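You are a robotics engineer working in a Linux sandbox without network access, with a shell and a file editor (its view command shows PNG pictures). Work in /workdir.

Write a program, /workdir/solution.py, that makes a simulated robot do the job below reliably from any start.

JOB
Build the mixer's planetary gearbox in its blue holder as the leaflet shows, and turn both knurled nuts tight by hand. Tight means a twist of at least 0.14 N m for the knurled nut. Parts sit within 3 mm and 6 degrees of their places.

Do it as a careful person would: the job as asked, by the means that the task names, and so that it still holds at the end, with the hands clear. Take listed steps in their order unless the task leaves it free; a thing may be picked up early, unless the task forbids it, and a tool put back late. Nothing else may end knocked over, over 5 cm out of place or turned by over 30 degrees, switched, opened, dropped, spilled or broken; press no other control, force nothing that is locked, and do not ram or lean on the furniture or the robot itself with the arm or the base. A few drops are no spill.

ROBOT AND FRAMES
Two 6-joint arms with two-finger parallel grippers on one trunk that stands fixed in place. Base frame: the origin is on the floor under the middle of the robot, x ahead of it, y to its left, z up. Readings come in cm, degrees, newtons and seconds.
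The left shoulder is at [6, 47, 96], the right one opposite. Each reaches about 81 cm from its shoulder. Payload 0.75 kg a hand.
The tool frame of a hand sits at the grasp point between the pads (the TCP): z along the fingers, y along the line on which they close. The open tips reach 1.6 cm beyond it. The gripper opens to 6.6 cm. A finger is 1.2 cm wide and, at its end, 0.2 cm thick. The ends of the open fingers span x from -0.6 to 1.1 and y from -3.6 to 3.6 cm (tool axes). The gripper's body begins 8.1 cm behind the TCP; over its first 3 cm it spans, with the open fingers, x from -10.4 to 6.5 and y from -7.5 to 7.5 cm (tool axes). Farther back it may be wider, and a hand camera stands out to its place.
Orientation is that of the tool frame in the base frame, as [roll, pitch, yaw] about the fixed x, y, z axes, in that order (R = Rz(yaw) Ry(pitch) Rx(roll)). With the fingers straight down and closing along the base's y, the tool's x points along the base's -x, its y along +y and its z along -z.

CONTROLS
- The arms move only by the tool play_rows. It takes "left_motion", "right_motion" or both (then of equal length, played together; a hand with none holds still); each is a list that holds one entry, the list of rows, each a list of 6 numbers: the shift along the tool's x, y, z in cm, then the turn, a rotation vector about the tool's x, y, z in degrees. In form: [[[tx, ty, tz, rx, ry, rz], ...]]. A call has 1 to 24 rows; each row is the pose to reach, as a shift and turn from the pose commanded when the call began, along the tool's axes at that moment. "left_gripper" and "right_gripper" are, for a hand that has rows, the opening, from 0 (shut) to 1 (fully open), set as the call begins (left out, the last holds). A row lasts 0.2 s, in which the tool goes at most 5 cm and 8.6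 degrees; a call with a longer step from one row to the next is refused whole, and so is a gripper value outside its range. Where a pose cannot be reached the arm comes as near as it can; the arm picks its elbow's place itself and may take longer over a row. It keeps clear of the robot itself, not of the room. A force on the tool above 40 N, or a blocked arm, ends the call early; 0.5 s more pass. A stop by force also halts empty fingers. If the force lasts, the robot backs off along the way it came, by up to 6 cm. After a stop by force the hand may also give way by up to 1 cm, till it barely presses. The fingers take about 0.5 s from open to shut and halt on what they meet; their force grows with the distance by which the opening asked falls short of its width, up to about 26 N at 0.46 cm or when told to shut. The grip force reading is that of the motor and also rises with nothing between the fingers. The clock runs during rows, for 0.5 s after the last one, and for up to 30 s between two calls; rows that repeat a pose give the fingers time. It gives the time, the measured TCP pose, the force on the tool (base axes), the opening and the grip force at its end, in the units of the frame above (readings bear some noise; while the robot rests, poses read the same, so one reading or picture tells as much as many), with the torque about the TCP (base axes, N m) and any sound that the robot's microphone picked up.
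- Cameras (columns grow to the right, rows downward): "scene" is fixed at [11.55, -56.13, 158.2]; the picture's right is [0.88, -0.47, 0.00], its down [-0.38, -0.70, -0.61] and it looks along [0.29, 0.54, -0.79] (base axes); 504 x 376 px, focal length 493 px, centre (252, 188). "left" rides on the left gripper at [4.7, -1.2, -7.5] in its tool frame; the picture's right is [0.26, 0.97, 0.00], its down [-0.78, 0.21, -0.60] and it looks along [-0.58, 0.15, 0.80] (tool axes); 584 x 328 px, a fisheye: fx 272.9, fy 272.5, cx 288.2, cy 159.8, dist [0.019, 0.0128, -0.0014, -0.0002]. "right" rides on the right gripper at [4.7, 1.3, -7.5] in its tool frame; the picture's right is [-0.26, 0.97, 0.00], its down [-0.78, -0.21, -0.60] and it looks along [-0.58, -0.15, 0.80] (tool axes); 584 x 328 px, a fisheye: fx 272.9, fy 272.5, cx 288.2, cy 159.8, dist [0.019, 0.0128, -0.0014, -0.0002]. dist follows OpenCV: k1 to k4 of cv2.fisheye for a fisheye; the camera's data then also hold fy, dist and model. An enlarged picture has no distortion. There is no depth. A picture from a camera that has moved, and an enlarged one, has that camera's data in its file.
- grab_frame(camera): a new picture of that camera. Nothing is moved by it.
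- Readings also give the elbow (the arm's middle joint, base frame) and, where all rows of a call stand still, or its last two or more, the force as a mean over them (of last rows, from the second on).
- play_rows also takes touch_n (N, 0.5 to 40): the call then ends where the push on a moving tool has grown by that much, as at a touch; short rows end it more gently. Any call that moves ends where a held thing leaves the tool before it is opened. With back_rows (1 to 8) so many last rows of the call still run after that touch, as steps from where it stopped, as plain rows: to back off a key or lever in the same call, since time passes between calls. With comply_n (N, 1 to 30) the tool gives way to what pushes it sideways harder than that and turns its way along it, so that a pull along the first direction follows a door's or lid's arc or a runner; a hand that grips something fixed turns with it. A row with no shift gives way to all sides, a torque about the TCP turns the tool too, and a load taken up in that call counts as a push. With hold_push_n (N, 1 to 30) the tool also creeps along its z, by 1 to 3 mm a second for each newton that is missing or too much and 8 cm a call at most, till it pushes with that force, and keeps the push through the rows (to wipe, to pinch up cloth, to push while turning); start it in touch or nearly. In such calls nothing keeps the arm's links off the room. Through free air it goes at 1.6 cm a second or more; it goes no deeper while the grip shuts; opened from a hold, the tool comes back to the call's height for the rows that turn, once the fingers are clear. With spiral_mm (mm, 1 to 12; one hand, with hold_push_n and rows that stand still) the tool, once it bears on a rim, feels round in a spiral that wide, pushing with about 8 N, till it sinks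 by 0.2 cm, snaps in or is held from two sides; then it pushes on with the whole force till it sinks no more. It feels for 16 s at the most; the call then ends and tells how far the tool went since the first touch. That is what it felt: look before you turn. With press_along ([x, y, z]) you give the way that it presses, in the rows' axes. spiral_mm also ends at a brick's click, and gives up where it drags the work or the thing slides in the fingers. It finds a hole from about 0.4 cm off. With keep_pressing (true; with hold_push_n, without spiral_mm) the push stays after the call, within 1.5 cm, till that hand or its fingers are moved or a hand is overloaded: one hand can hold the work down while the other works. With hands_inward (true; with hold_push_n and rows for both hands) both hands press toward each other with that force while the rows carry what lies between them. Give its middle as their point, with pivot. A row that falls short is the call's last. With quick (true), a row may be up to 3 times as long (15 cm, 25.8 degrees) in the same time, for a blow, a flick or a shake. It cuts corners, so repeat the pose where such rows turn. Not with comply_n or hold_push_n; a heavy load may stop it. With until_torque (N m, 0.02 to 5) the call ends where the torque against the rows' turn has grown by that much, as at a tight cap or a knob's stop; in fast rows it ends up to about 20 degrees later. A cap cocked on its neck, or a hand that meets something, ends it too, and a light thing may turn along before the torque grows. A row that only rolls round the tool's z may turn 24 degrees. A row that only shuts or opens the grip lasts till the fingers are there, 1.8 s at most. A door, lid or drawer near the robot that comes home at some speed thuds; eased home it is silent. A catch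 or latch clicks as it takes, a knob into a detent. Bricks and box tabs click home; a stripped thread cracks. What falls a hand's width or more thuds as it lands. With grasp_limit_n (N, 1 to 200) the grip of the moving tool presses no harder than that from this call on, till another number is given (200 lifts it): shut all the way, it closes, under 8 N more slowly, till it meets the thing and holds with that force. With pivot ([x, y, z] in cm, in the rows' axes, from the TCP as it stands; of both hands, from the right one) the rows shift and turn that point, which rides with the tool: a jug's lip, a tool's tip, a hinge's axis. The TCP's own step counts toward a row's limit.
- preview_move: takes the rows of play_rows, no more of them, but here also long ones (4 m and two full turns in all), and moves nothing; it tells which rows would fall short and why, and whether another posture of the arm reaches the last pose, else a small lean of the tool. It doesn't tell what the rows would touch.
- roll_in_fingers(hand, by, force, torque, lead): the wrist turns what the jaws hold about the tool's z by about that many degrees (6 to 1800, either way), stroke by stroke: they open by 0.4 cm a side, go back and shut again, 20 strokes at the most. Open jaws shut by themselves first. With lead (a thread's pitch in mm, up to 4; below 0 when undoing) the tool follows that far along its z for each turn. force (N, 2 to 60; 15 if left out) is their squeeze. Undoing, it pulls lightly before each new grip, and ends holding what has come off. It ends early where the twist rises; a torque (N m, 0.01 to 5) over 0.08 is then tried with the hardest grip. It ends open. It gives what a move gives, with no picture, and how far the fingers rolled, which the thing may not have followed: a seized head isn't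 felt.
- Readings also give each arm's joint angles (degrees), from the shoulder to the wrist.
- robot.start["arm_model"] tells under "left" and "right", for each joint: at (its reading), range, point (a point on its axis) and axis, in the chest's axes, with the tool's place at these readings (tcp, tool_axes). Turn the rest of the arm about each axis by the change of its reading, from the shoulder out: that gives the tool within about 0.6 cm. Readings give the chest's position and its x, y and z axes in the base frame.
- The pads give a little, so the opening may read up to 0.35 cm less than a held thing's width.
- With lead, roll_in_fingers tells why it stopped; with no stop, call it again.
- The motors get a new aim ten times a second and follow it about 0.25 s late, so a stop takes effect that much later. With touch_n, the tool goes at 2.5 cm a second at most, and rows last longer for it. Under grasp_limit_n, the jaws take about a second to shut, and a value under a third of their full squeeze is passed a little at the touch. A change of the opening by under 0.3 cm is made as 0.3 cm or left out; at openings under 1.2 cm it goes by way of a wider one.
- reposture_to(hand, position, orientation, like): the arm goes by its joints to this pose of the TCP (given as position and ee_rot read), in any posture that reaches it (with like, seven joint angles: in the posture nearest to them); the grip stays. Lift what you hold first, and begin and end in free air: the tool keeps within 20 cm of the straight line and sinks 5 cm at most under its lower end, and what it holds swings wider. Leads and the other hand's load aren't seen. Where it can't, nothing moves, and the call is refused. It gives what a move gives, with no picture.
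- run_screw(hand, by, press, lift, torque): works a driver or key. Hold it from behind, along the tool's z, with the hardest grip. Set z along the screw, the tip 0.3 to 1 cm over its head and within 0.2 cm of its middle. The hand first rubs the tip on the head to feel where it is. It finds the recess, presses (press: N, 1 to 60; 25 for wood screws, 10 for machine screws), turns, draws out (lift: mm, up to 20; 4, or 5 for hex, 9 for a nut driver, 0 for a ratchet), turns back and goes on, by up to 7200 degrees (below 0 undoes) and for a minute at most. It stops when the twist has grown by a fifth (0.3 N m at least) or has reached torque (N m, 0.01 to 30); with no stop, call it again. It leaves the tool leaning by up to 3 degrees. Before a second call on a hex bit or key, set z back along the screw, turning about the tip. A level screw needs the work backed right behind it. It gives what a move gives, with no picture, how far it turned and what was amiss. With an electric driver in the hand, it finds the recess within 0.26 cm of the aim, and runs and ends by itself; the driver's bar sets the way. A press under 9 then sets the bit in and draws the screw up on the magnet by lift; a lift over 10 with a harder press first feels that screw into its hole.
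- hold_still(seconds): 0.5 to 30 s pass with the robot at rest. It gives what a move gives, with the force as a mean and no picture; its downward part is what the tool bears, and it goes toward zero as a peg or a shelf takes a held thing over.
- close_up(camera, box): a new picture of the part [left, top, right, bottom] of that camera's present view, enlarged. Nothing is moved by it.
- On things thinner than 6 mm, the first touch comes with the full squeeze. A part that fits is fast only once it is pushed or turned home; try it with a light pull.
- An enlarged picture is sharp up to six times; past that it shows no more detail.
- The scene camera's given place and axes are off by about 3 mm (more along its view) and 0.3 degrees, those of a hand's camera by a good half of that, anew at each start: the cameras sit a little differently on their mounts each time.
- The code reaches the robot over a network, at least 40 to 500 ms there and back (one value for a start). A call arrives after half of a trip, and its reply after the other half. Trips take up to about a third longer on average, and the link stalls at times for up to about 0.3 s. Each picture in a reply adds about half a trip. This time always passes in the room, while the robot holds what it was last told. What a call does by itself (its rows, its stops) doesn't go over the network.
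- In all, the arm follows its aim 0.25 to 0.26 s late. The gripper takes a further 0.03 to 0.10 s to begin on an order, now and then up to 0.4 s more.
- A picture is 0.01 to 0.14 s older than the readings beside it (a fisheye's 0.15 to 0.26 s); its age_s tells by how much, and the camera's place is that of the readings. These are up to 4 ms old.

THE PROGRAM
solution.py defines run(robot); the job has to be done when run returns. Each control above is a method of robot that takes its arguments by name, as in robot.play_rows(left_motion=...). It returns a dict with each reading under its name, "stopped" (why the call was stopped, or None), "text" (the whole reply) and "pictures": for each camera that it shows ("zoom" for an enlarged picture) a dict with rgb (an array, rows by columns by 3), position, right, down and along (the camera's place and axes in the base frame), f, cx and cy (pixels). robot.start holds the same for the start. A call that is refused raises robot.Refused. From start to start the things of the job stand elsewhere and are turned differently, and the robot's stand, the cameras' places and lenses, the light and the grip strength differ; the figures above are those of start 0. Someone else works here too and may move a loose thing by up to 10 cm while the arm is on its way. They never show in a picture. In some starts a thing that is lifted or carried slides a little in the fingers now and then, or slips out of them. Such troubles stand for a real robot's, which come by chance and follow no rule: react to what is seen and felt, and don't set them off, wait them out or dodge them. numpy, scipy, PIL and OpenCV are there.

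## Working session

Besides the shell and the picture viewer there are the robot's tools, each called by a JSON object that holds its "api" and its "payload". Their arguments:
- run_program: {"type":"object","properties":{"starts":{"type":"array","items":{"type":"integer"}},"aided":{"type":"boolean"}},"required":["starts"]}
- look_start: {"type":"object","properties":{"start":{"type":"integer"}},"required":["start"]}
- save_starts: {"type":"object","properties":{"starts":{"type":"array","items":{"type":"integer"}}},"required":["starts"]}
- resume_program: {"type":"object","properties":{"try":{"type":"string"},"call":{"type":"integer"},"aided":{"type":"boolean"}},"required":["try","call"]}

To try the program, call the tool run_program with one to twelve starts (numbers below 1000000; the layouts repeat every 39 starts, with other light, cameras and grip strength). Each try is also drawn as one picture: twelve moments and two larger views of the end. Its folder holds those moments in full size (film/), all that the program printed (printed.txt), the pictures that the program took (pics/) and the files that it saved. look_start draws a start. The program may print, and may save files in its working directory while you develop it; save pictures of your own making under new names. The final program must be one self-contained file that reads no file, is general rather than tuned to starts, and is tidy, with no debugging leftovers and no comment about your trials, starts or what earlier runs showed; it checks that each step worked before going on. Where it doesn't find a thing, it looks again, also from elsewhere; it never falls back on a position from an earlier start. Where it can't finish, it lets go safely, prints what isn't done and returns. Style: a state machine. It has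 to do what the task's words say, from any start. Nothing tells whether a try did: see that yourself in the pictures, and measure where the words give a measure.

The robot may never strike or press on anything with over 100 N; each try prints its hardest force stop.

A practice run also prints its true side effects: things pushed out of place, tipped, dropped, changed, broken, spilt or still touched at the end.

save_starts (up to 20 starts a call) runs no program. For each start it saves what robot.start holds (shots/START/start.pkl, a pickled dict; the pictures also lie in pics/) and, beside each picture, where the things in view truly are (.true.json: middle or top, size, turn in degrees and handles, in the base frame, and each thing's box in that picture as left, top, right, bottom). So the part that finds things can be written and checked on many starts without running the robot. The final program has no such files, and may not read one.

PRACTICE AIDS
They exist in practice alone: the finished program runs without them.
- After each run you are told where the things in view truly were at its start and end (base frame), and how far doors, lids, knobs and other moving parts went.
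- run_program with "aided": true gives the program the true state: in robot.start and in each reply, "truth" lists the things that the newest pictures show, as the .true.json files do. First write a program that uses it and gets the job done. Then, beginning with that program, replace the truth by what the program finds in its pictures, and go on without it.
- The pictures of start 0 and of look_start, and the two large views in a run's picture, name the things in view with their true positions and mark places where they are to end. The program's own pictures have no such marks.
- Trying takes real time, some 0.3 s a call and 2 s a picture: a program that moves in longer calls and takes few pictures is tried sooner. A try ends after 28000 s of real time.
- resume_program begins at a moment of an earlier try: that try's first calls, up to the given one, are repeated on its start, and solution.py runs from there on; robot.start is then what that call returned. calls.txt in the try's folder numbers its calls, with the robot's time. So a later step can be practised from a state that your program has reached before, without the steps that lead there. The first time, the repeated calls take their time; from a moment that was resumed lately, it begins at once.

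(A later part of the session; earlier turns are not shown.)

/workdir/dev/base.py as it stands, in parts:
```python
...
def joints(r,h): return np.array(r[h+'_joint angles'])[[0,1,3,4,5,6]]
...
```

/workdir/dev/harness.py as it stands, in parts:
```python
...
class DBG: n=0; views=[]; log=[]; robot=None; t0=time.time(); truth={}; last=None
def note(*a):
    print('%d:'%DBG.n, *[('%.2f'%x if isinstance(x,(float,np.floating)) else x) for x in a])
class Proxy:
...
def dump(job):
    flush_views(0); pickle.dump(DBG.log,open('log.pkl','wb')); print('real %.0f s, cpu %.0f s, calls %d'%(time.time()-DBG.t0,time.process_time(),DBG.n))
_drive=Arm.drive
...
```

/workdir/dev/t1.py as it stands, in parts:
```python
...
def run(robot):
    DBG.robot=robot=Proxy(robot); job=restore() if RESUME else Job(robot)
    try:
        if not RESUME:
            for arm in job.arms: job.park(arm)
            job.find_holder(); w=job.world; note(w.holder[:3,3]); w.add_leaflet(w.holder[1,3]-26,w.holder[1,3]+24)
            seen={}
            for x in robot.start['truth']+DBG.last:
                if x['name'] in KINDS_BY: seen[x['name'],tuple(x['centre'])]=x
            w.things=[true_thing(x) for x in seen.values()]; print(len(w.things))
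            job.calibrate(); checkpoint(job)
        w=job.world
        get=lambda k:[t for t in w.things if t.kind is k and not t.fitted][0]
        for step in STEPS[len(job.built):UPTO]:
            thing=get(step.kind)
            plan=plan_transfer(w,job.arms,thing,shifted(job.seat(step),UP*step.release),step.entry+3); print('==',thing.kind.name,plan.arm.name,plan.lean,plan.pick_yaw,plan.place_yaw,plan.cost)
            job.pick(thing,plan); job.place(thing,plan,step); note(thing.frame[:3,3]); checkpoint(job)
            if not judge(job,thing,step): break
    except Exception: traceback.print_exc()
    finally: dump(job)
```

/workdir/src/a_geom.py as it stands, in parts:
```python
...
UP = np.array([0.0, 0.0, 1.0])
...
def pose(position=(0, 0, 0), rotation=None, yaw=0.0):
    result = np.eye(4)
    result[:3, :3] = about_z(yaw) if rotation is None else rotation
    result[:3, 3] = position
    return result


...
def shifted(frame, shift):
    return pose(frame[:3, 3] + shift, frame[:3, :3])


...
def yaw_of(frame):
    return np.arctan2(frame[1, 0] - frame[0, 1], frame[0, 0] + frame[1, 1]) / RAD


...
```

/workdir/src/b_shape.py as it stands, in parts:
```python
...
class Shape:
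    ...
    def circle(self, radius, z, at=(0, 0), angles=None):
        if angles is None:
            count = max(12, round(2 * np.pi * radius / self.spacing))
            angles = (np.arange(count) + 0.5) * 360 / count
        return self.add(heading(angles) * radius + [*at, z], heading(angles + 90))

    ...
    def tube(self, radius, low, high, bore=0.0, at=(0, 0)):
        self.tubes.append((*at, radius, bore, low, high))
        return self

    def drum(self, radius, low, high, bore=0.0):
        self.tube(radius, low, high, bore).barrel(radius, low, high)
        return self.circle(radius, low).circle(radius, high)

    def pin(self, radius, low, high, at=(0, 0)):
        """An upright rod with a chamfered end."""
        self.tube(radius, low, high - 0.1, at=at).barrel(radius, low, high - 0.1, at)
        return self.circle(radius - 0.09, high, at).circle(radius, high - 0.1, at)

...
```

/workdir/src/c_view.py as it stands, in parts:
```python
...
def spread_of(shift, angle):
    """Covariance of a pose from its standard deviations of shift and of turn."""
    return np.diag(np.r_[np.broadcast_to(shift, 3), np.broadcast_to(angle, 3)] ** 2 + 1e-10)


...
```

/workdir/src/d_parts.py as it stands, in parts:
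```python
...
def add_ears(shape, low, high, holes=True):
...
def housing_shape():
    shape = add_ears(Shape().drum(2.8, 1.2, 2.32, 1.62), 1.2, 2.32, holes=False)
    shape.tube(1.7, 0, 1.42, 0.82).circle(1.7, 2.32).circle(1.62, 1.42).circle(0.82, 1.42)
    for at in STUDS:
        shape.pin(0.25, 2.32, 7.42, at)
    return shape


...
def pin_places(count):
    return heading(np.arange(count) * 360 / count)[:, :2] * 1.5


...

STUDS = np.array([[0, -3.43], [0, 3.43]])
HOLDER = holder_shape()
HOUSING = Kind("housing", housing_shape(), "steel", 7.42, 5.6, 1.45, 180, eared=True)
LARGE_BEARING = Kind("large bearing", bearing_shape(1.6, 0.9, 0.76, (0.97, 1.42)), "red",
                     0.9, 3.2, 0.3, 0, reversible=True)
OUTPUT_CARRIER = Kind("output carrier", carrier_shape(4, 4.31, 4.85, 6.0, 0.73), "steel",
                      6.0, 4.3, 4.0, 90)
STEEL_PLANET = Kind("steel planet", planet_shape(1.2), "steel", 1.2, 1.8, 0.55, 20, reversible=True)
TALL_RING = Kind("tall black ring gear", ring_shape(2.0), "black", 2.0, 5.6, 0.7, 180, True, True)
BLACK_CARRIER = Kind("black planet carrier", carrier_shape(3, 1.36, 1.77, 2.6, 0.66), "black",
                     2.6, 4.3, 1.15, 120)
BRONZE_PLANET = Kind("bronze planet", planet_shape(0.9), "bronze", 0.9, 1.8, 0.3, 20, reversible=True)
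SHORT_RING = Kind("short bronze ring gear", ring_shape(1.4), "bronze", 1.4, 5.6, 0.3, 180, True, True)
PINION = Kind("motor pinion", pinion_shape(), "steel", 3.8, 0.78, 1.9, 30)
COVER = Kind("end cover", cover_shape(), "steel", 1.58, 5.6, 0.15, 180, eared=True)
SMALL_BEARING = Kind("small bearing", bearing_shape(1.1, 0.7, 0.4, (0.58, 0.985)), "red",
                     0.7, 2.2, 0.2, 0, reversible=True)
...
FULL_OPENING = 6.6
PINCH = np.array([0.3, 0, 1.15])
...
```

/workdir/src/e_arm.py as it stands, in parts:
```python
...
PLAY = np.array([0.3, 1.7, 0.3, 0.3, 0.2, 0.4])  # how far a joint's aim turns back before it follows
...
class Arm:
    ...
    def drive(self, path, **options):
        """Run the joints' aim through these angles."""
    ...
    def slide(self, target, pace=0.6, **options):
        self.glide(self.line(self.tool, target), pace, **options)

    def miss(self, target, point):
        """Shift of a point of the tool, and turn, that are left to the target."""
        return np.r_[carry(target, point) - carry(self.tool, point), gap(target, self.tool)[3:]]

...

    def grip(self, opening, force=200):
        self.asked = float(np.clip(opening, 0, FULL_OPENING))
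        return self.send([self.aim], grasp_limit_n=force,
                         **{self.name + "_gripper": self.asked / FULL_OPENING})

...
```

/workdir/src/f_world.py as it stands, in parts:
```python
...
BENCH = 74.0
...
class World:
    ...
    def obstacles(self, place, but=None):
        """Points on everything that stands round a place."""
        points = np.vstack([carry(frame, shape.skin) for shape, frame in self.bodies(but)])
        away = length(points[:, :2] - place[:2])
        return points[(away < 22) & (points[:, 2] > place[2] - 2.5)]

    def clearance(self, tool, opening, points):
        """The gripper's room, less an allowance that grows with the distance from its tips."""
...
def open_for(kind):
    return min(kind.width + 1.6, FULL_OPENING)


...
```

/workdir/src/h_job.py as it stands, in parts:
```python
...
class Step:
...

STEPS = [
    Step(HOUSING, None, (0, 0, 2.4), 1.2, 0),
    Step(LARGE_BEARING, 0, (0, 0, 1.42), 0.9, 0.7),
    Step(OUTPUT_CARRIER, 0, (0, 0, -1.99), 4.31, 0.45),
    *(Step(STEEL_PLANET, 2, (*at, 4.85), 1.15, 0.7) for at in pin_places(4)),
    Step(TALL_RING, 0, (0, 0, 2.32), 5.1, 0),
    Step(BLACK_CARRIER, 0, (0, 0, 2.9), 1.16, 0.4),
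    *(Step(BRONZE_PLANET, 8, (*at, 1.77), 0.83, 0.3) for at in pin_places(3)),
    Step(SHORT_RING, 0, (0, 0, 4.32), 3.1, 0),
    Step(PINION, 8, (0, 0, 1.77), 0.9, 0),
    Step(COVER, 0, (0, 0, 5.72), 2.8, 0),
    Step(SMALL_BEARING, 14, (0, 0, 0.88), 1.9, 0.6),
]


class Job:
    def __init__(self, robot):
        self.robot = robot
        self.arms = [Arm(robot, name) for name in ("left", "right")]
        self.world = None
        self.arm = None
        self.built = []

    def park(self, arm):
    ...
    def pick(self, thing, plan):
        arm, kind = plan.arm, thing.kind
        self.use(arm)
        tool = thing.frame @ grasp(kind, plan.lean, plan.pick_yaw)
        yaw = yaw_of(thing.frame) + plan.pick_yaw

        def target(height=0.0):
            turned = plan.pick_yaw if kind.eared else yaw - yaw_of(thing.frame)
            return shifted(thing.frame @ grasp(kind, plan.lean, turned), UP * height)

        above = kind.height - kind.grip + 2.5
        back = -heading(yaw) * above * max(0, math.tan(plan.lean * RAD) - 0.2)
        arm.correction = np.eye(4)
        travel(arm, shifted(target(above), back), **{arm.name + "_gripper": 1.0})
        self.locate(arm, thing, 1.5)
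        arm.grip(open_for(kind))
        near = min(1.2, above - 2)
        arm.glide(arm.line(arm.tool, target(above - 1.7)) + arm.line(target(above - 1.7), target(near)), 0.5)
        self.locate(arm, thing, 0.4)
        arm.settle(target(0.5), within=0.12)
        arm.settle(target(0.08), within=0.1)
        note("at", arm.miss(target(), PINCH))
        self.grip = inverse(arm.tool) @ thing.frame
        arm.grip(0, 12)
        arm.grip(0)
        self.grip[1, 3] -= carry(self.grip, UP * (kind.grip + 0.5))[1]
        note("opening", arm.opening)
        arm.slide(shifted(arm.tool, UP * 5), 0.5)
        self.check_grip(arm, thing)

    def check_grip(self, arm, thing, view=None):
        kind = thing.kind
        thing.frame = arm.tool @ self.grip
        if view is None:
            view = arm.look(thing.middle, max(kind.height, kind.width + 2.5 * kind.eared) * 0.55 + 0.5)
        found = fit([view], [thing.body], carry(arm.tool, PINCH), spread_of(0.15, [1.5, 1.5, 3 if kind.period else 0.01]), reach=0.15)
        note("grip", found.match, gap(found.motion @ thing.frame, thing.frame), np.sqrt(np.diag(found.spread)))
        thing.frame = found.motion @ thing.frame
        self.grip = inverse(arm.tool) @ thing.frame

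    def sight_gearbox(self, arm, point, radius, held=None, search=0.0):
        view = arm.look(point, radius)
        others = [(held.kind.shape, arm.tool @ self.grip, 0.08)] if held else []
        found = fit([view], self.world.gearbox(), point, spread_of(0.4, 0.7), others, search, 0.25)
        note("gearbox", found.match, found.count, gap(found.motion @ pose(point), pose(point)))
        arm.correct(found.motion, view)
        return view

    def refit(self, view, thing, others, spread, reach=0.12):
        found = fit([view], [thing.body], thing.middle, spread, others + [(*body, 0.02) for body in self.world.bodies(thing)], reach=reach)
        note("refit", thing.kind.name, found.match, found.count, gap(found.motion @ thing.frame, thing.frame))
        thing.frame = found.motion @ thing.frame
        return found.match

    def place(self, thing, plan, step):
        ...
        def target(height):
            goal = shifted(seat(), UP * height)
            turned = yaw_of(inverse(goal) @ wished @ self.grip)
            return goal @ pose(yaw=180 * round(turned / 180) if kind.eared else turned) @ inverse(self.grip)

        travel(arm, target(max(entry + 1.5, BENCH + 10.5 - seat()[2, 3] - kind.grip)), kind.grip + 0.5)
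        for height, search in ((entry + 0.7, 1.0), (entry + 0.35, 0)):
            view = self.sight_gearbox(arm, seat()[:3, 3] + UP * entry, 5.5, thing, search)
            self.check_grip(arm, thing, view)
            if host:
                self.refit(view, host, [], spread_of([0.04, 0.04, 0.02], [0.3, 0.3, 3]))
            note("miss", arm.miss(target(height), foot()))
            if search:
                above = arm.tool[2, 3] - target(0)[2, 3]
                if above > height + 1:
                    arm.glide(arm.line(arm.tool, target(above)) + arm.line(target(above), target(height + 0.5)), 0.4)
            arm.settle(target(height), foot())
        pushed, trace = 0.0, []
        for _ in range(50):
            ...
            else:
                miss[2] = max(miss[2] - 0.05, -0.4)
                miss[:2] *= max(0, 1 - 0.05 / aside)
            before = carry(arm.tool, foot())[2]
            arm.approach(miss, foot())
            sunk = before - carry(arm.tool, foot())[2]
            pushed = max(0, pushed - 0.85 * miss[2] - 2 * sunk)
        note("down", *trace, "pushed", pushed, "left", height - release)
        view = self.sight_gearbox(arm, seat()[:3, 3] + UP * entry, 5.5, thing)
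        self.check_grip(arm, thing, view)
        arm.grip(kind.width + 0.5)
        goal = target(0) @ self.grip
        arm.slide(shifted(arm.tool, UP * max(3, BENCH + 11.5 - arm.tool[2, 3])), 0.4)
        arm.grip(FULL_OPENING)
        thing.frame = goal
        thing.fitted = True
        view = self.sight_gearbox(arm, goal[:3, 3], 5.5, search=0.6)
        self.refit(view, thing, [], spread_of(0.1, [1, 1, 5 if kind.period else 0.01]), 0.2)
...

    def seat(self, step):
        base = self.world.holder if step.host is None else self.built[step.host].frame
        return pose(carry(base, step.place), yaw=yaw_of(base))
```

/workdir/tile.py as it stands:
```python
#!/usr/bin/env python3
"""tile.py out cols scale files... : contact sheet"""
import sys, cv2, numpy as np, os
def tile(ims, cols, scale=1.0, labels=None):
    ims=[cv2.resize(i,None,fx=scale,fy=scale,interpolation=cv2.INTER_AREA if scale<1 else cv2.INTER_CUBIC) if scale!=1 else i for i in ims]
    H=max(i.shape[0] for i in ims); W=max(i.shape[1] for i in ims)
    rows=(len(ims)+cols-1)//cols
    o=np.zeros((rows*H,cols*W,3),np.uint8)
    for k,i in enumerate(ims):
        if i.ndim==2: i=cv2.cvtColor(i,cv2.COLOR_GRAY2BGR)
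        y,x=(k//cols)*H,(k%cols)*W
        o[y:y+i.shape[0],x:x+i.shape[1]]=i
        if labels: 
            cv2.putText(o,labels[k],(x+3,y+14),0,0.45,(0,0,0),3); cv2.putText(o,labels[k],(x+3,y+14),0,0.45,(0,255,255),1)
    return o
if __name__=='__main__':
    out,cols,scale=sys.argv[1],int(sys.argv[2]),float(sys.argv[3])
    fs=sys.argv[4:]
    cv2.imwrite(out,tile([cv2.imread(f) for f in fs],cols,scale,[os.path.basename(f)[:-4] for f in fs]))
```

View /workdir/v/a.png

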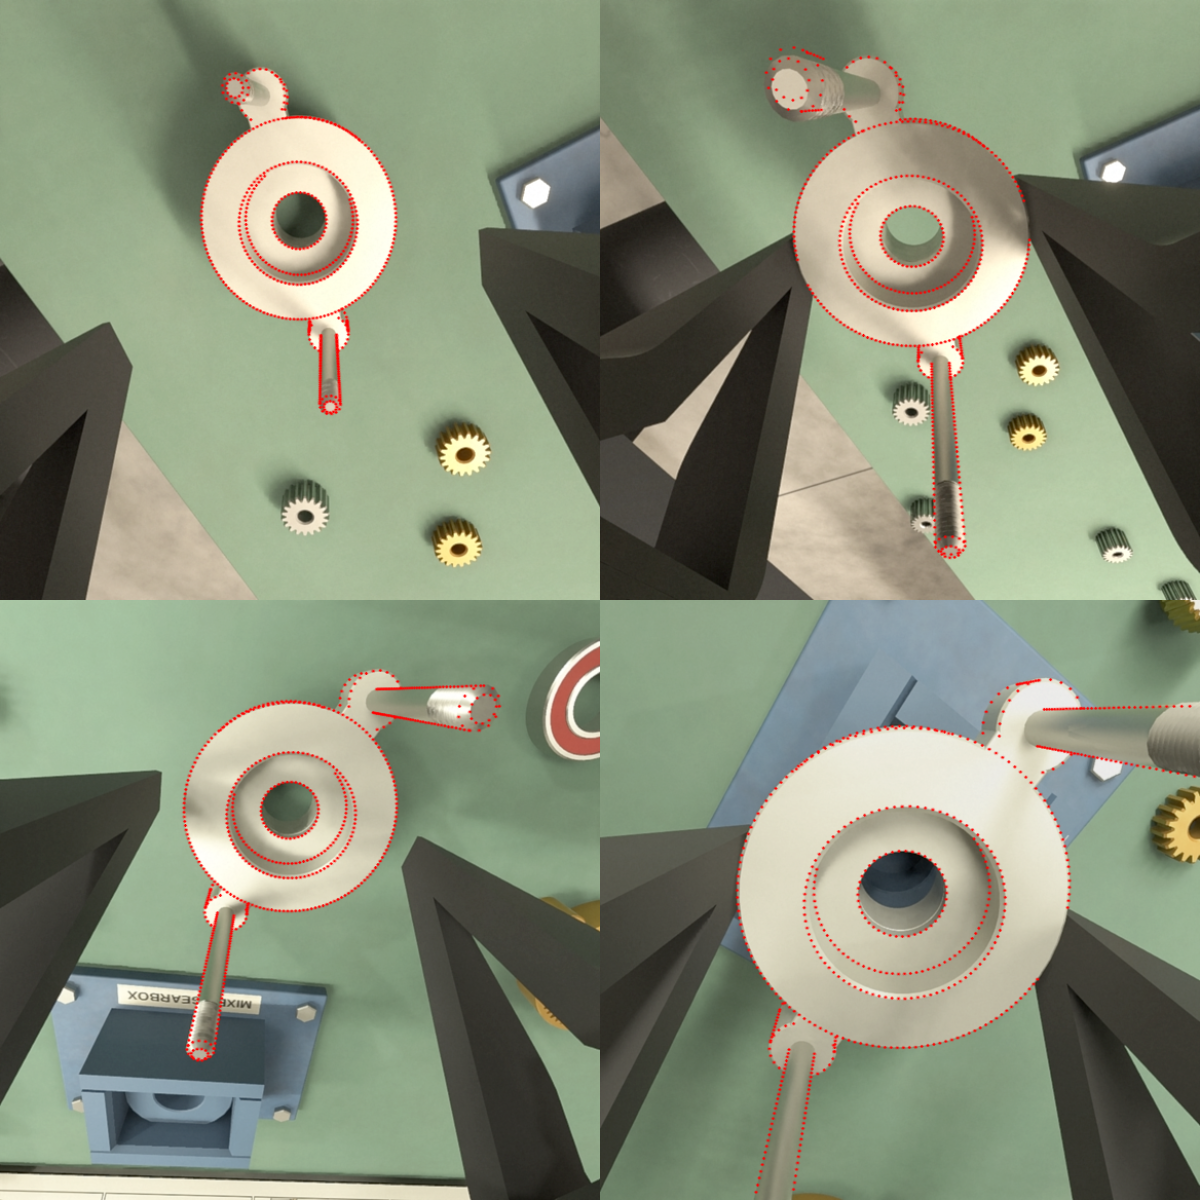

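```bash
cd /workdir; python3 - <<'E'
s=open('src/d_parts.py').read()
s=s.replace('''    shape = add_ears(Shape().drum(2.8, 1.2, 2.32, 1.62), 1.2, 2.32, holes=False)
    shape.tube(1.7, 0, 1.42, 0.82).circle(1.7, 2.32).circle(1.62, 1.42).circle(0.82, 1.42)
    for at in STUDS:
        shape.pin(0.25, 2.32, 7.42, at)''','''    shape = add_ears(Shape().drum(2.8, 1.4, 2.6, 1.62), 1.4, 2.6, holes=False)
    shape.tube(1.7, 0, 1.7, 0.82).circle(1.705, 2.6).circle(1.62, 1.7).circle(0.82, 1.7)
    for at in STUDS:
        shape.pin(0.245, 2.6, 7.52, at)''')
s=s.replace('[[0, -3.43], [0, 3.43]]','[[0, -3.42], [0, 3.42]]').replace('"steel", 7.42, 5.6, 1.45, 180','"steel", 7.5, 5.6, 1.6, 180')
s=s.replace('0.9, 3.2, 0.3, 0, reversible','0.9, 3.2, 0.42, 0, reversible').replace("2.6, 4.3, 1.15, 120","2.6, 4.3, 1.25, 120")
open('src/d_parts.py','w').write(s)
s=open('src/e_arm.py').read()
s=s.replace('''    def grip(self''','''    def relax(self):
        """Take all push off the joints."""
        self.play = PLAY / 2
        self.drive([self.angles + self.lag + self.play])

    def grip(self''')
open('src/e_arm.py','w').write(s)
s=open('src/h_job.py').read()
a=s.index('STEPS = ['); b=s.index('class Job:')
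s=s[:a]+'''STEPS = [
    Step(HOUSING, None, (0, 0, 2.4), 1.2, 0),
    Step(LARGE_BEARING, 0, (0, 0, 1.7), 0.9, 0.55),
    Step(OUTPUT_CARRIER, 0, (0, 0, -1.6), 4.2, 0.3),
    *(Step(STEEL_PLANET, 2, (*at, 4.85), 1.15, 0.7) for at in pin_places(4)),
    Step(TALL_RING, 0, (0, 0, 2.6), 4.9, 0),
    Step(BLACK_CARRIER, 0, (0, 0, 3.3), 1.15, 0.2),
    *(Step(BRONZE_PLANET, 8, (*at, 1.77), 0.83, 0.3) for at in pin_places(3)),
    Step(SHORT_RING, 0, (0, 0, 4.6), 2.9, 0),
    Step(PINION, 8, (0, 0, 1.77), 0.9, 0),
    Step(COVER, 0, (0, 0, 6.0), 2.85, 0),
    Step(SMALL_BEARING, 14, (0, 0, 0.88), 1.95, 0.55),
]


'''+s[b:]
s=s.replace('''        arm.slide(shifted(arm.tool, UP * 5), 0.5)
''','''        start = arm.tool
        arm.slide(shifted(start, UP * 1.2), 0.15)
        note("lifted", arm.miss(shifted(start, UP * 1.2), PINCH), arm.force, arm.opening)
        arm.slide(shifted(start, UP * 5), 0.5)
''')
a=s.index('        view = self.sight_gearbox(arm, seat()[:3, 3] + UP * entry, 5.5, thing)\n'); b=s.index('    def seat(self')
s=s[:a]+'''        force = arm.force
        arm.relax()
        note("relaxed", force, arm.force, arm.miss(target(release), foot()))
        view = self.sight_gearbox(arm, seat()[:3, 3] + UP * entry, 5.5, thing)
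        self.check_grip(arm, thing, view)
        note("seen", arm.miss(target(0), foot()))
        goal = target(0) @ self.grip
        points = self.world.obstacles(goal[:3, 3] + UP * kind.grip, thing)
        widths = [width for width in np.linspace(open_for(kind), kind.width + 0.5, 4)
                  if self.world.clearance(shifted(arm.tool, UP * 0.2), width, points) > 0.1]
        arm.grip(max(widths, default=kind.width + 0.5))
        start = arm.tool
        arm.slide(shifted(start, UP * 1.2), 0.15)
        note("left", arm.miss(shifted(start, UP * 1.2), PINCH), arm.opening)
        arm.slide(shifted(start, UP * max(3, BENCH + 12 - start[2, 3])), 0.4)
        arm.grip(FULL_OPENING)
        thing.frame = goal
        view = self.sight_gearbox(arm, goal[:3, 3], 5.5, thing, search=0.6)
        self.refit(view, thing, [], spread_of(0.1, [1, 1, 5 if kind.period else 0.01]), 0.2)
        thing.frame = pose([*thing.frame[:2, 3], goal[2, 3]], yaw=yaw_of(thing.frame))
        thing.fitted = True
        self.built.append(thing)

'''+s[b:]
s=s.replace("others = [(held.kind.shape, arm.tool @ self.grip, 0.08)] if held else []","others = [(held.kind.shape, arm.tool @ self.grip if arm.asked == 0 else held.frame, 0.08)] if held else []")
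s=s.replace('''                self.refit(view, host, [], spread_of([0.04, 0.04, 0.02], [0.3, 0.3, 3]))''','''                self.refit(view, host, [], spread_of([0.04, 0.04, 0.002], [0.01, 0.01, 3]))''')
s=s.replace(', np.sqrt(np.diag(found.spread)))',')')
open('src/h_job.py','w').write(s)
s=open('dev/t1.py').read()
s=s.replace("job.pick(thing,plan); job.place","""for attempt in range(3):
                try: job.pick(thing,plan); break
                except Trouble as e: note('TROUBLE',e); plan.arm.grip(6.6); plan.arm.slide(shifted(plan.arm.tool,UP*4))
            job.place""")
s=s.replace("    except Exception: traceback.print_exc()\n    finally: dump(job)","    except Exception: traceback.print_exc()\n    finally: dump(job); print('.'*3000)")
s=s.replace("; print('.'*3000)","")
open('dev/t1.py','w').write(s)
s=open('dev/harness.py').read()
s=s.replace("def note(*a):\n    print('%d:'%DBG.n, *[('%.2f'%x if isinstance(x,(float,np.floating)) else x) for x in a])","""_print=print; _out=open('notes.txt','w')
def print(*a,**k): _print(*a,**k,file=_out,flush=True)
def note(*a):
    print('%d:'%DBG.n, *[('%.2f'%x if isinstance(x,(float,np.floating)) else x) for x in a])""")
s=s.replace("print('real %.0f s","_print('real %.0f s")
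open('dev/harness.py','w').write(s)
E
./mk harness t1
```

```text
(no output)
```

{"api": "run_program", "payload": {"starts": [1,2], "aided": true}}

```text
start 1: the program ran to its end; ended at 219 s after 139 calls; force stops 0; side effects: none; picture: runs/021_start1/film.png
truly, at the start (base frame, cm): gearbox housing middle [35.1, 2.9, 77.8], turned -102.0 degrees; large ball bearing middle [44.6, 24.8, 74.4], turned -134.0 degrees; output carrier middle [37.1, -40.6, 77.0], turned 153.0 degrees; black planet carrier middle [48.2, -28.5, 77.3], turned -90.0 degrees; motor pinion middle [51.2, -4.5, 75.9], turned 167.0 degrees; steel planet gear middle [29.9, -7.4, 74.6], turned -117.0 degrees; steel planet gear middle [36.7, -24.3, 74.6], turned 77.0 degrees; steel planet gear middle [39.8, -32.7, 74.6], turned -87.0 degrees; steel planet gear middle [26.6, -16.4, 74.6], turned -68.0 degrees; bronze planet gear middle [36.6, -7.6, 74.5], turned 61.0 degrees; bronze planet gear middle [34.7, -11.9, 74.5], turned -2.0 degrees; bronze planet gear middle [43.7, -13.8, 74.5], turned 20.0 degrees; tall black ring gear middle [32.6, 23.1, 75.0], turned -164.0 degrees; short bronze ring gear middle [40.2, 13.6, 74.7], turned -173.0 degrees; gearbox end cover middle [53.7, 24.8, 74.8], turned 125.0 degrees; small ball bearing middle [58.0, -35.4, 74.4], turned 52.0 degrees
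truly, at the end (base frame, cm): gearbox housing middle [45.1, -4.5, 80.2], turned -90.0 degrees; large ball bearing middle [45.1, -4.5, 79.0], turned 113.0 degrees; output carrier middle [37.1, -40.6, 77.0], turned 153.0 degrees; black planet carrier middle [48.2, -28.5, 77.3], turned -90.0 degrees; motor pinion middle [51.2, -4.5, 75.9], turned 167.0 degrees; steel planet gear middle [29.9, -7.4, 74.6], turned -117.0 degrees; steel planet gear middle [36.7, -24.3, 74.6], turned 77.0 degrees; steel planet gear middle [39.8, -32.7, 74.6], turned -87.0 degrees; steel planet gear middle [26.6, -16.4, 74.6], turned -68.0 degrees; bronze planet gear middle [36.6, -7.6, 74.5], turned 61.0 degrees; bronze planet gear middle [34.7, -11.9, 74.5], turned -2.0 degrees; bronze planet gear middle [43.7, -13.8, 74.5], turned 20.0 degrees; tall black ring gear middle [32.6, 23.1, 75.0], turned -164.0 degrees; short bronze ring gear middle [40.2, 13.6, 74.7], turned -173.0 degrees; gearbox end cover middle [53.7, 24.8, 74.8], turned 125.0 degrees; small ball bearing middle [58.0, -35.4, 74.4], turned 52.0 degrees
real 246 s, cpu 8 s, calls 139

start 2: the program ran to its end; ended at 237 s after 133 calls; force stops 0; side effects: none; picture: runs/021_start2/film.png
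truly, at the start (base frame, cm): gearbox housing middle [33.2, 3.2, 77.8], turned -26.0 degrees; large ball bearing middle [29.2, 11.4, 74.4], turned -5.0 degrees; output carrier middle [40.3, -39.1, 77.0], turned -105.0 degrees; black planet carrier middle [50.6, -20.8, 77.3], turned -91.0 degrees; motor pinion middle [32.6, -14.4, 75.9], turned 102.0 degrees; steel planet gear middle [29.4, -12.3, 74.6], turned 110.0 degrees; steel planet gear middle [32.7, -17.9, 74.6], turned 177.0 degrees; steel planet gear middle [33.7, -29.1, 74.6], turned -140.0 degrees; steel planet gear middle [45.1, -30.5, 74.6], turned -1.0 degrees; bronze planet gear middle [38.4, -4.5, 74.5], turned -172.0 degrees; bronze planet gear middle [31.8, -6.4, 74.5], turned 99.0 degrees; bronze planet gear middle [44.9, -18.7, 74.5], turned 14.0 degrees; tall black ring gear middle [35.6, 29.0, 75.0], turned -100.0 degrees; short bronze ring gear middle [38.1, 16.5, 74.7], turned -124.0 degrees; gearbox end cover middle [59.2, 29.8, 74.8], turned -164.0 degrees; small ball bearing middle [61.1, -27.5, 74.4], turned 13.0 degrees
truly, at the end (base frame, cm): gearbox housing middle [45.1, 0.5, 80.2], turned 90.0 degrees; large ball bearing middle [33.5, 8.9, 74.4], turned -2.0 degrees; output carrier middle [40.3, -39.1, 77.0], turned -105.0 degrees; black planet carrier middle [50.6, -20.8, 77.3], turned -91.0 degrees; motor pinion middle [32.6, -14.4, 75.9], turned 102.0 degrees; steel planet gear middle [29.4, -12.3, 74.6], turned 110.0 degrees; steel planet gear middle [32.7, -17.9, 74.6], turned 177.0 degrees; steel planet gear middle [33.7, -29.1, 74.6], turned -140.0 degrees; steel planet gear middle [45.1, -30.5, 74.6], turned -1.0 degrees; bronze planet gear middle [38.4, -4.5, 74.5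], turned -172.0 degrees; bronze planet gear middle [31.8, -6.4, 74.5], turned 99.0 degrees; bronze planet gear middle [44.9, -18.7, 74.5], turned 14.0 degrees; tall black ring gear middle [35.6, 29.0, 75.0], turned -100.0 degrees; short bronze ring gear middle [38.1, 16.5, 74.7], turned -124.0 degrees; gearbox end cover middle [59.2, 29.8, 74.8], turned -164.0 degrees; small ball bearing middle [61.1, -27.5, 74.4], turned 13.0 degrees
real 233 s, cpu 8 s, calls 133
```

```bash
cd /workdir; for d in runs/021*; do echo $d; grep -E "==|down|truth|TROUBLE|!!|lifted|left|relaxed|seen" $d/notes.txt | cut -c1-230; done
```

```text
runs/021_start1
== housing right -10 270 270 0.25765625000000003
59: lifted [-0.01 -0.01  0.44  0.07  0.29 -0.24] [ 4.5  8.5 -5.2] 5.53
78: down 0.17/0.06 0.03/0.14 -0.06/0.18 -0.10/0.14 -0.34/0.13 -0.34/0.12 -0.69/0.11 -1.07/0.07 -1.16/0.11 pushed 0 left 0.04
79: relaxed [0.5 0.2 3.5] [ 1.4  1.2 -1.3] [-0.01  0.1  -0.03  0.92  0.16 -0.1 ]
80: seen [ 0.05  0.05  0.03  0.74  0.1  -0.15]
82: left [-0.    0.    0.09  0.11 -0.29 -0.07] 6.61
   truth [45.1, -4.5, 80.2] [76.4, 83.9] tilt 0 seat z 76.40
== large bearing left -20 0 110 0.4581980777080905
99: lifted [-0.01  0.13 -0.14  0.41 -0.02 -0.06] [ 3.4 -3.3 -5.9] 3.08
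132: down 0.40/0.05 0.40/0.06 0.13/0.04 0.08/0.05 -0.09/0.04 -0.11/0.11 -0.12/0.14 -0.09/0.06 -0.09/0.07 -0.09/0.06 -0.15/0.09 -0.19/0.13 -0.19/0.13 pushed 0.73 left 0.16
133: relaxed [-1.3  2.3  9.2] [-2.2  2.1 -0.2] [-0.12  0.06 -0.22 -2.15 -1.    0.86]
134: seen [-0.15 -0.08 -0.74 -1.82 -1.26  1.18]
136: left [-0.03  0.08  0.26 -0.26 -0.19 -0.19] 4.79
   truth [45.1, -4.5, 79.0] [78.0, 80.0] tilt 19 seat z 78.10
runs/021_start2
== housing left -10 290 110 0.25765625000000003
59: lifted [-0.07 -0.01  0.3  -0.3   0.06 -0.26] [ 3.8 -4.9 -6.1] 5.49
83: down 0.17/0.07 0.16/0.07 0.11/0.05 0.09/0.02 -0.25/0.11 -0.51/0.04 -0.69/0.06 -1.01/0.08 -1.17/0.04 pushed 0 left 0.03
84: relaxed [-8.2 10.9  2.7] [ 3.1 -3.7  0.1] [-0.05 -0.   -0.04 -1.82 -0.53  0.11]
85: seen [-0.02  0.02  0.   -1.39 -0.69  0.11]
87: left [ 0.11 -0.06  0.28 -0.33 -0.3   0.01] 6.59
   truth [45.1, 0.5, 80.2] [76.4, 83.9] tilt 0 seat z 76.40
== large bearing left -10 0 290 0.2594824815871035
104: lifted [-0.1   0.03 -0.21  0.13  0.3  -0.13] [ 1.2 -1.1 -4.9] 0.00
126: down 0.21/0.08 0.18/0.11 0.14/0.09 0.10/0.13 0.01/0.17 -0.04/0.12 -0.04/0.10 -0.09/0.05 -0.17/0.11 -0.34/0.17 pushed 0 left 0.01
127: relaxed [ 2.7 -2.6  2.3] [-6.6  6.5 -0.4] [-0.15  0.19 -0.11  0.49  0.28  0.59]
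128: seen [-0.1   0.13 -0.59 -1.21 -1.02  0.56]
130: left [ 0.11 -0.01  0.3  -0.24 -0.27  0.11] 4.78
   truth [33.5, 8.9, 74.4] [74.0, 74.9] tilt 0 seat z 78.10
```

```bash
cd /workdir; sed -n '/== large/,$p' runs/021_start1/notes.txt | cut -c1-150; ls runs/021_start1/*.jpg | tail -6; ./sheet 021_start1 2 0.7 2>/dev/null; python3 tile.py v/a.png 2 0.7 $(ls runs/021_start1/*.jpg | tail -2)
```

```text
== large bearing left -20 0 110 0.4581980777080905
89: locate large bearing 0.68 [-0.35  0.62 -0.37 -0.09 -0.03 -0.  ]
92: locate large bearing 0.60 [-0.01  0.07  0.19  0.26 -0.2   0.  ]
96: at [ 0.04 -0.05 -0.09  0.04 -0.2  -0.06]
98: opening 3.08
99: lifted [-0.01  0.13 -0.14  0.41 -0.02 -0.06] [ 3.4 -3.3 -5.9] 3.08
101: grip 0.67 [ 0.01  0.05  0.22  0.2  -0.21  0.  ]
104: gearbox 0.76 419 [ 0.    0.02 -0.08 -0.4  -0.2   0.08]
104: grip 0.82 [-0.01 -0.   -0.05 -0.93  0.76 -0.  ]
104: refit housing 0.76 357 [ 0.    0.   -0.    0.   -0.    0.03]
104: miss [ 0.25  0.04 -4.15 -0.19 -1.19 -0.14]
108: gearbox 0.76 511 [-0.    0.07 -0.    0.04  0.02 -0.05]
108: grip 0.84 [-0.05 -0.01 -0.01  0.57  1.84  0.01]
108: refit housing 0.79 421 [ 0.  0. -0.  0. -0. -0.]
108: miss [ 0.05  0.02 -0.04 -1.39 -1.69  0.09]
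132: down 0.40/0.05 0.40/0.06 0.13/0.04 0.08/0.05 -0.09/0.04 -0.11/0.11 -0.12/0.14 -0.09/0.06 -0.09/0.07 -0.09/0.06 -0.15/0.09 -0.19/0.13 -0.19/0.13 p
133: relaxed [-1.3  2.3  9.2] [-2.2  2.1 -0.2] [-0.12  0.06 -0.22 -2.15 -1.    0.86]
134: gearbox 0.75 504 [ 0.02 -0.07  0.06  0.17 -0.06  0.3 ]
134: grip 0.85 [-0.    0.02 -0.01 -0.33  0.12 -0.  ]
134: seen [-0.15 -0.08 -0.74 -1.82 -1.26  1.18]
136: left [-0.03  0.08  0.26 -0.26 -0.19 -0.19] 4.79
139: gearbox 0.77 637 [-0.02  0.01 -0.02 -0.07  0.04 -0.3 ]
139: refit large bearing 0.54 411 [-0.03 -0.02  0.25 -0.05 -0.68  0.  ]
139: [45.28 -4.03 78.1 ]
   truth [45.1, -4.5, 79.0] [78.0, 80.0] tilt 19 seat z 78.10
runs/021_start1/dbg_0092.jpg
runs/021_start1/dbg_0101.jpg
runs/021_start1/dbg_0104.jpg
runs/021_start1/dbg_0108.jpg
runs/021_start1/dbg_0134.jpg
runs/021_start1/dbg_0139.jpg
```

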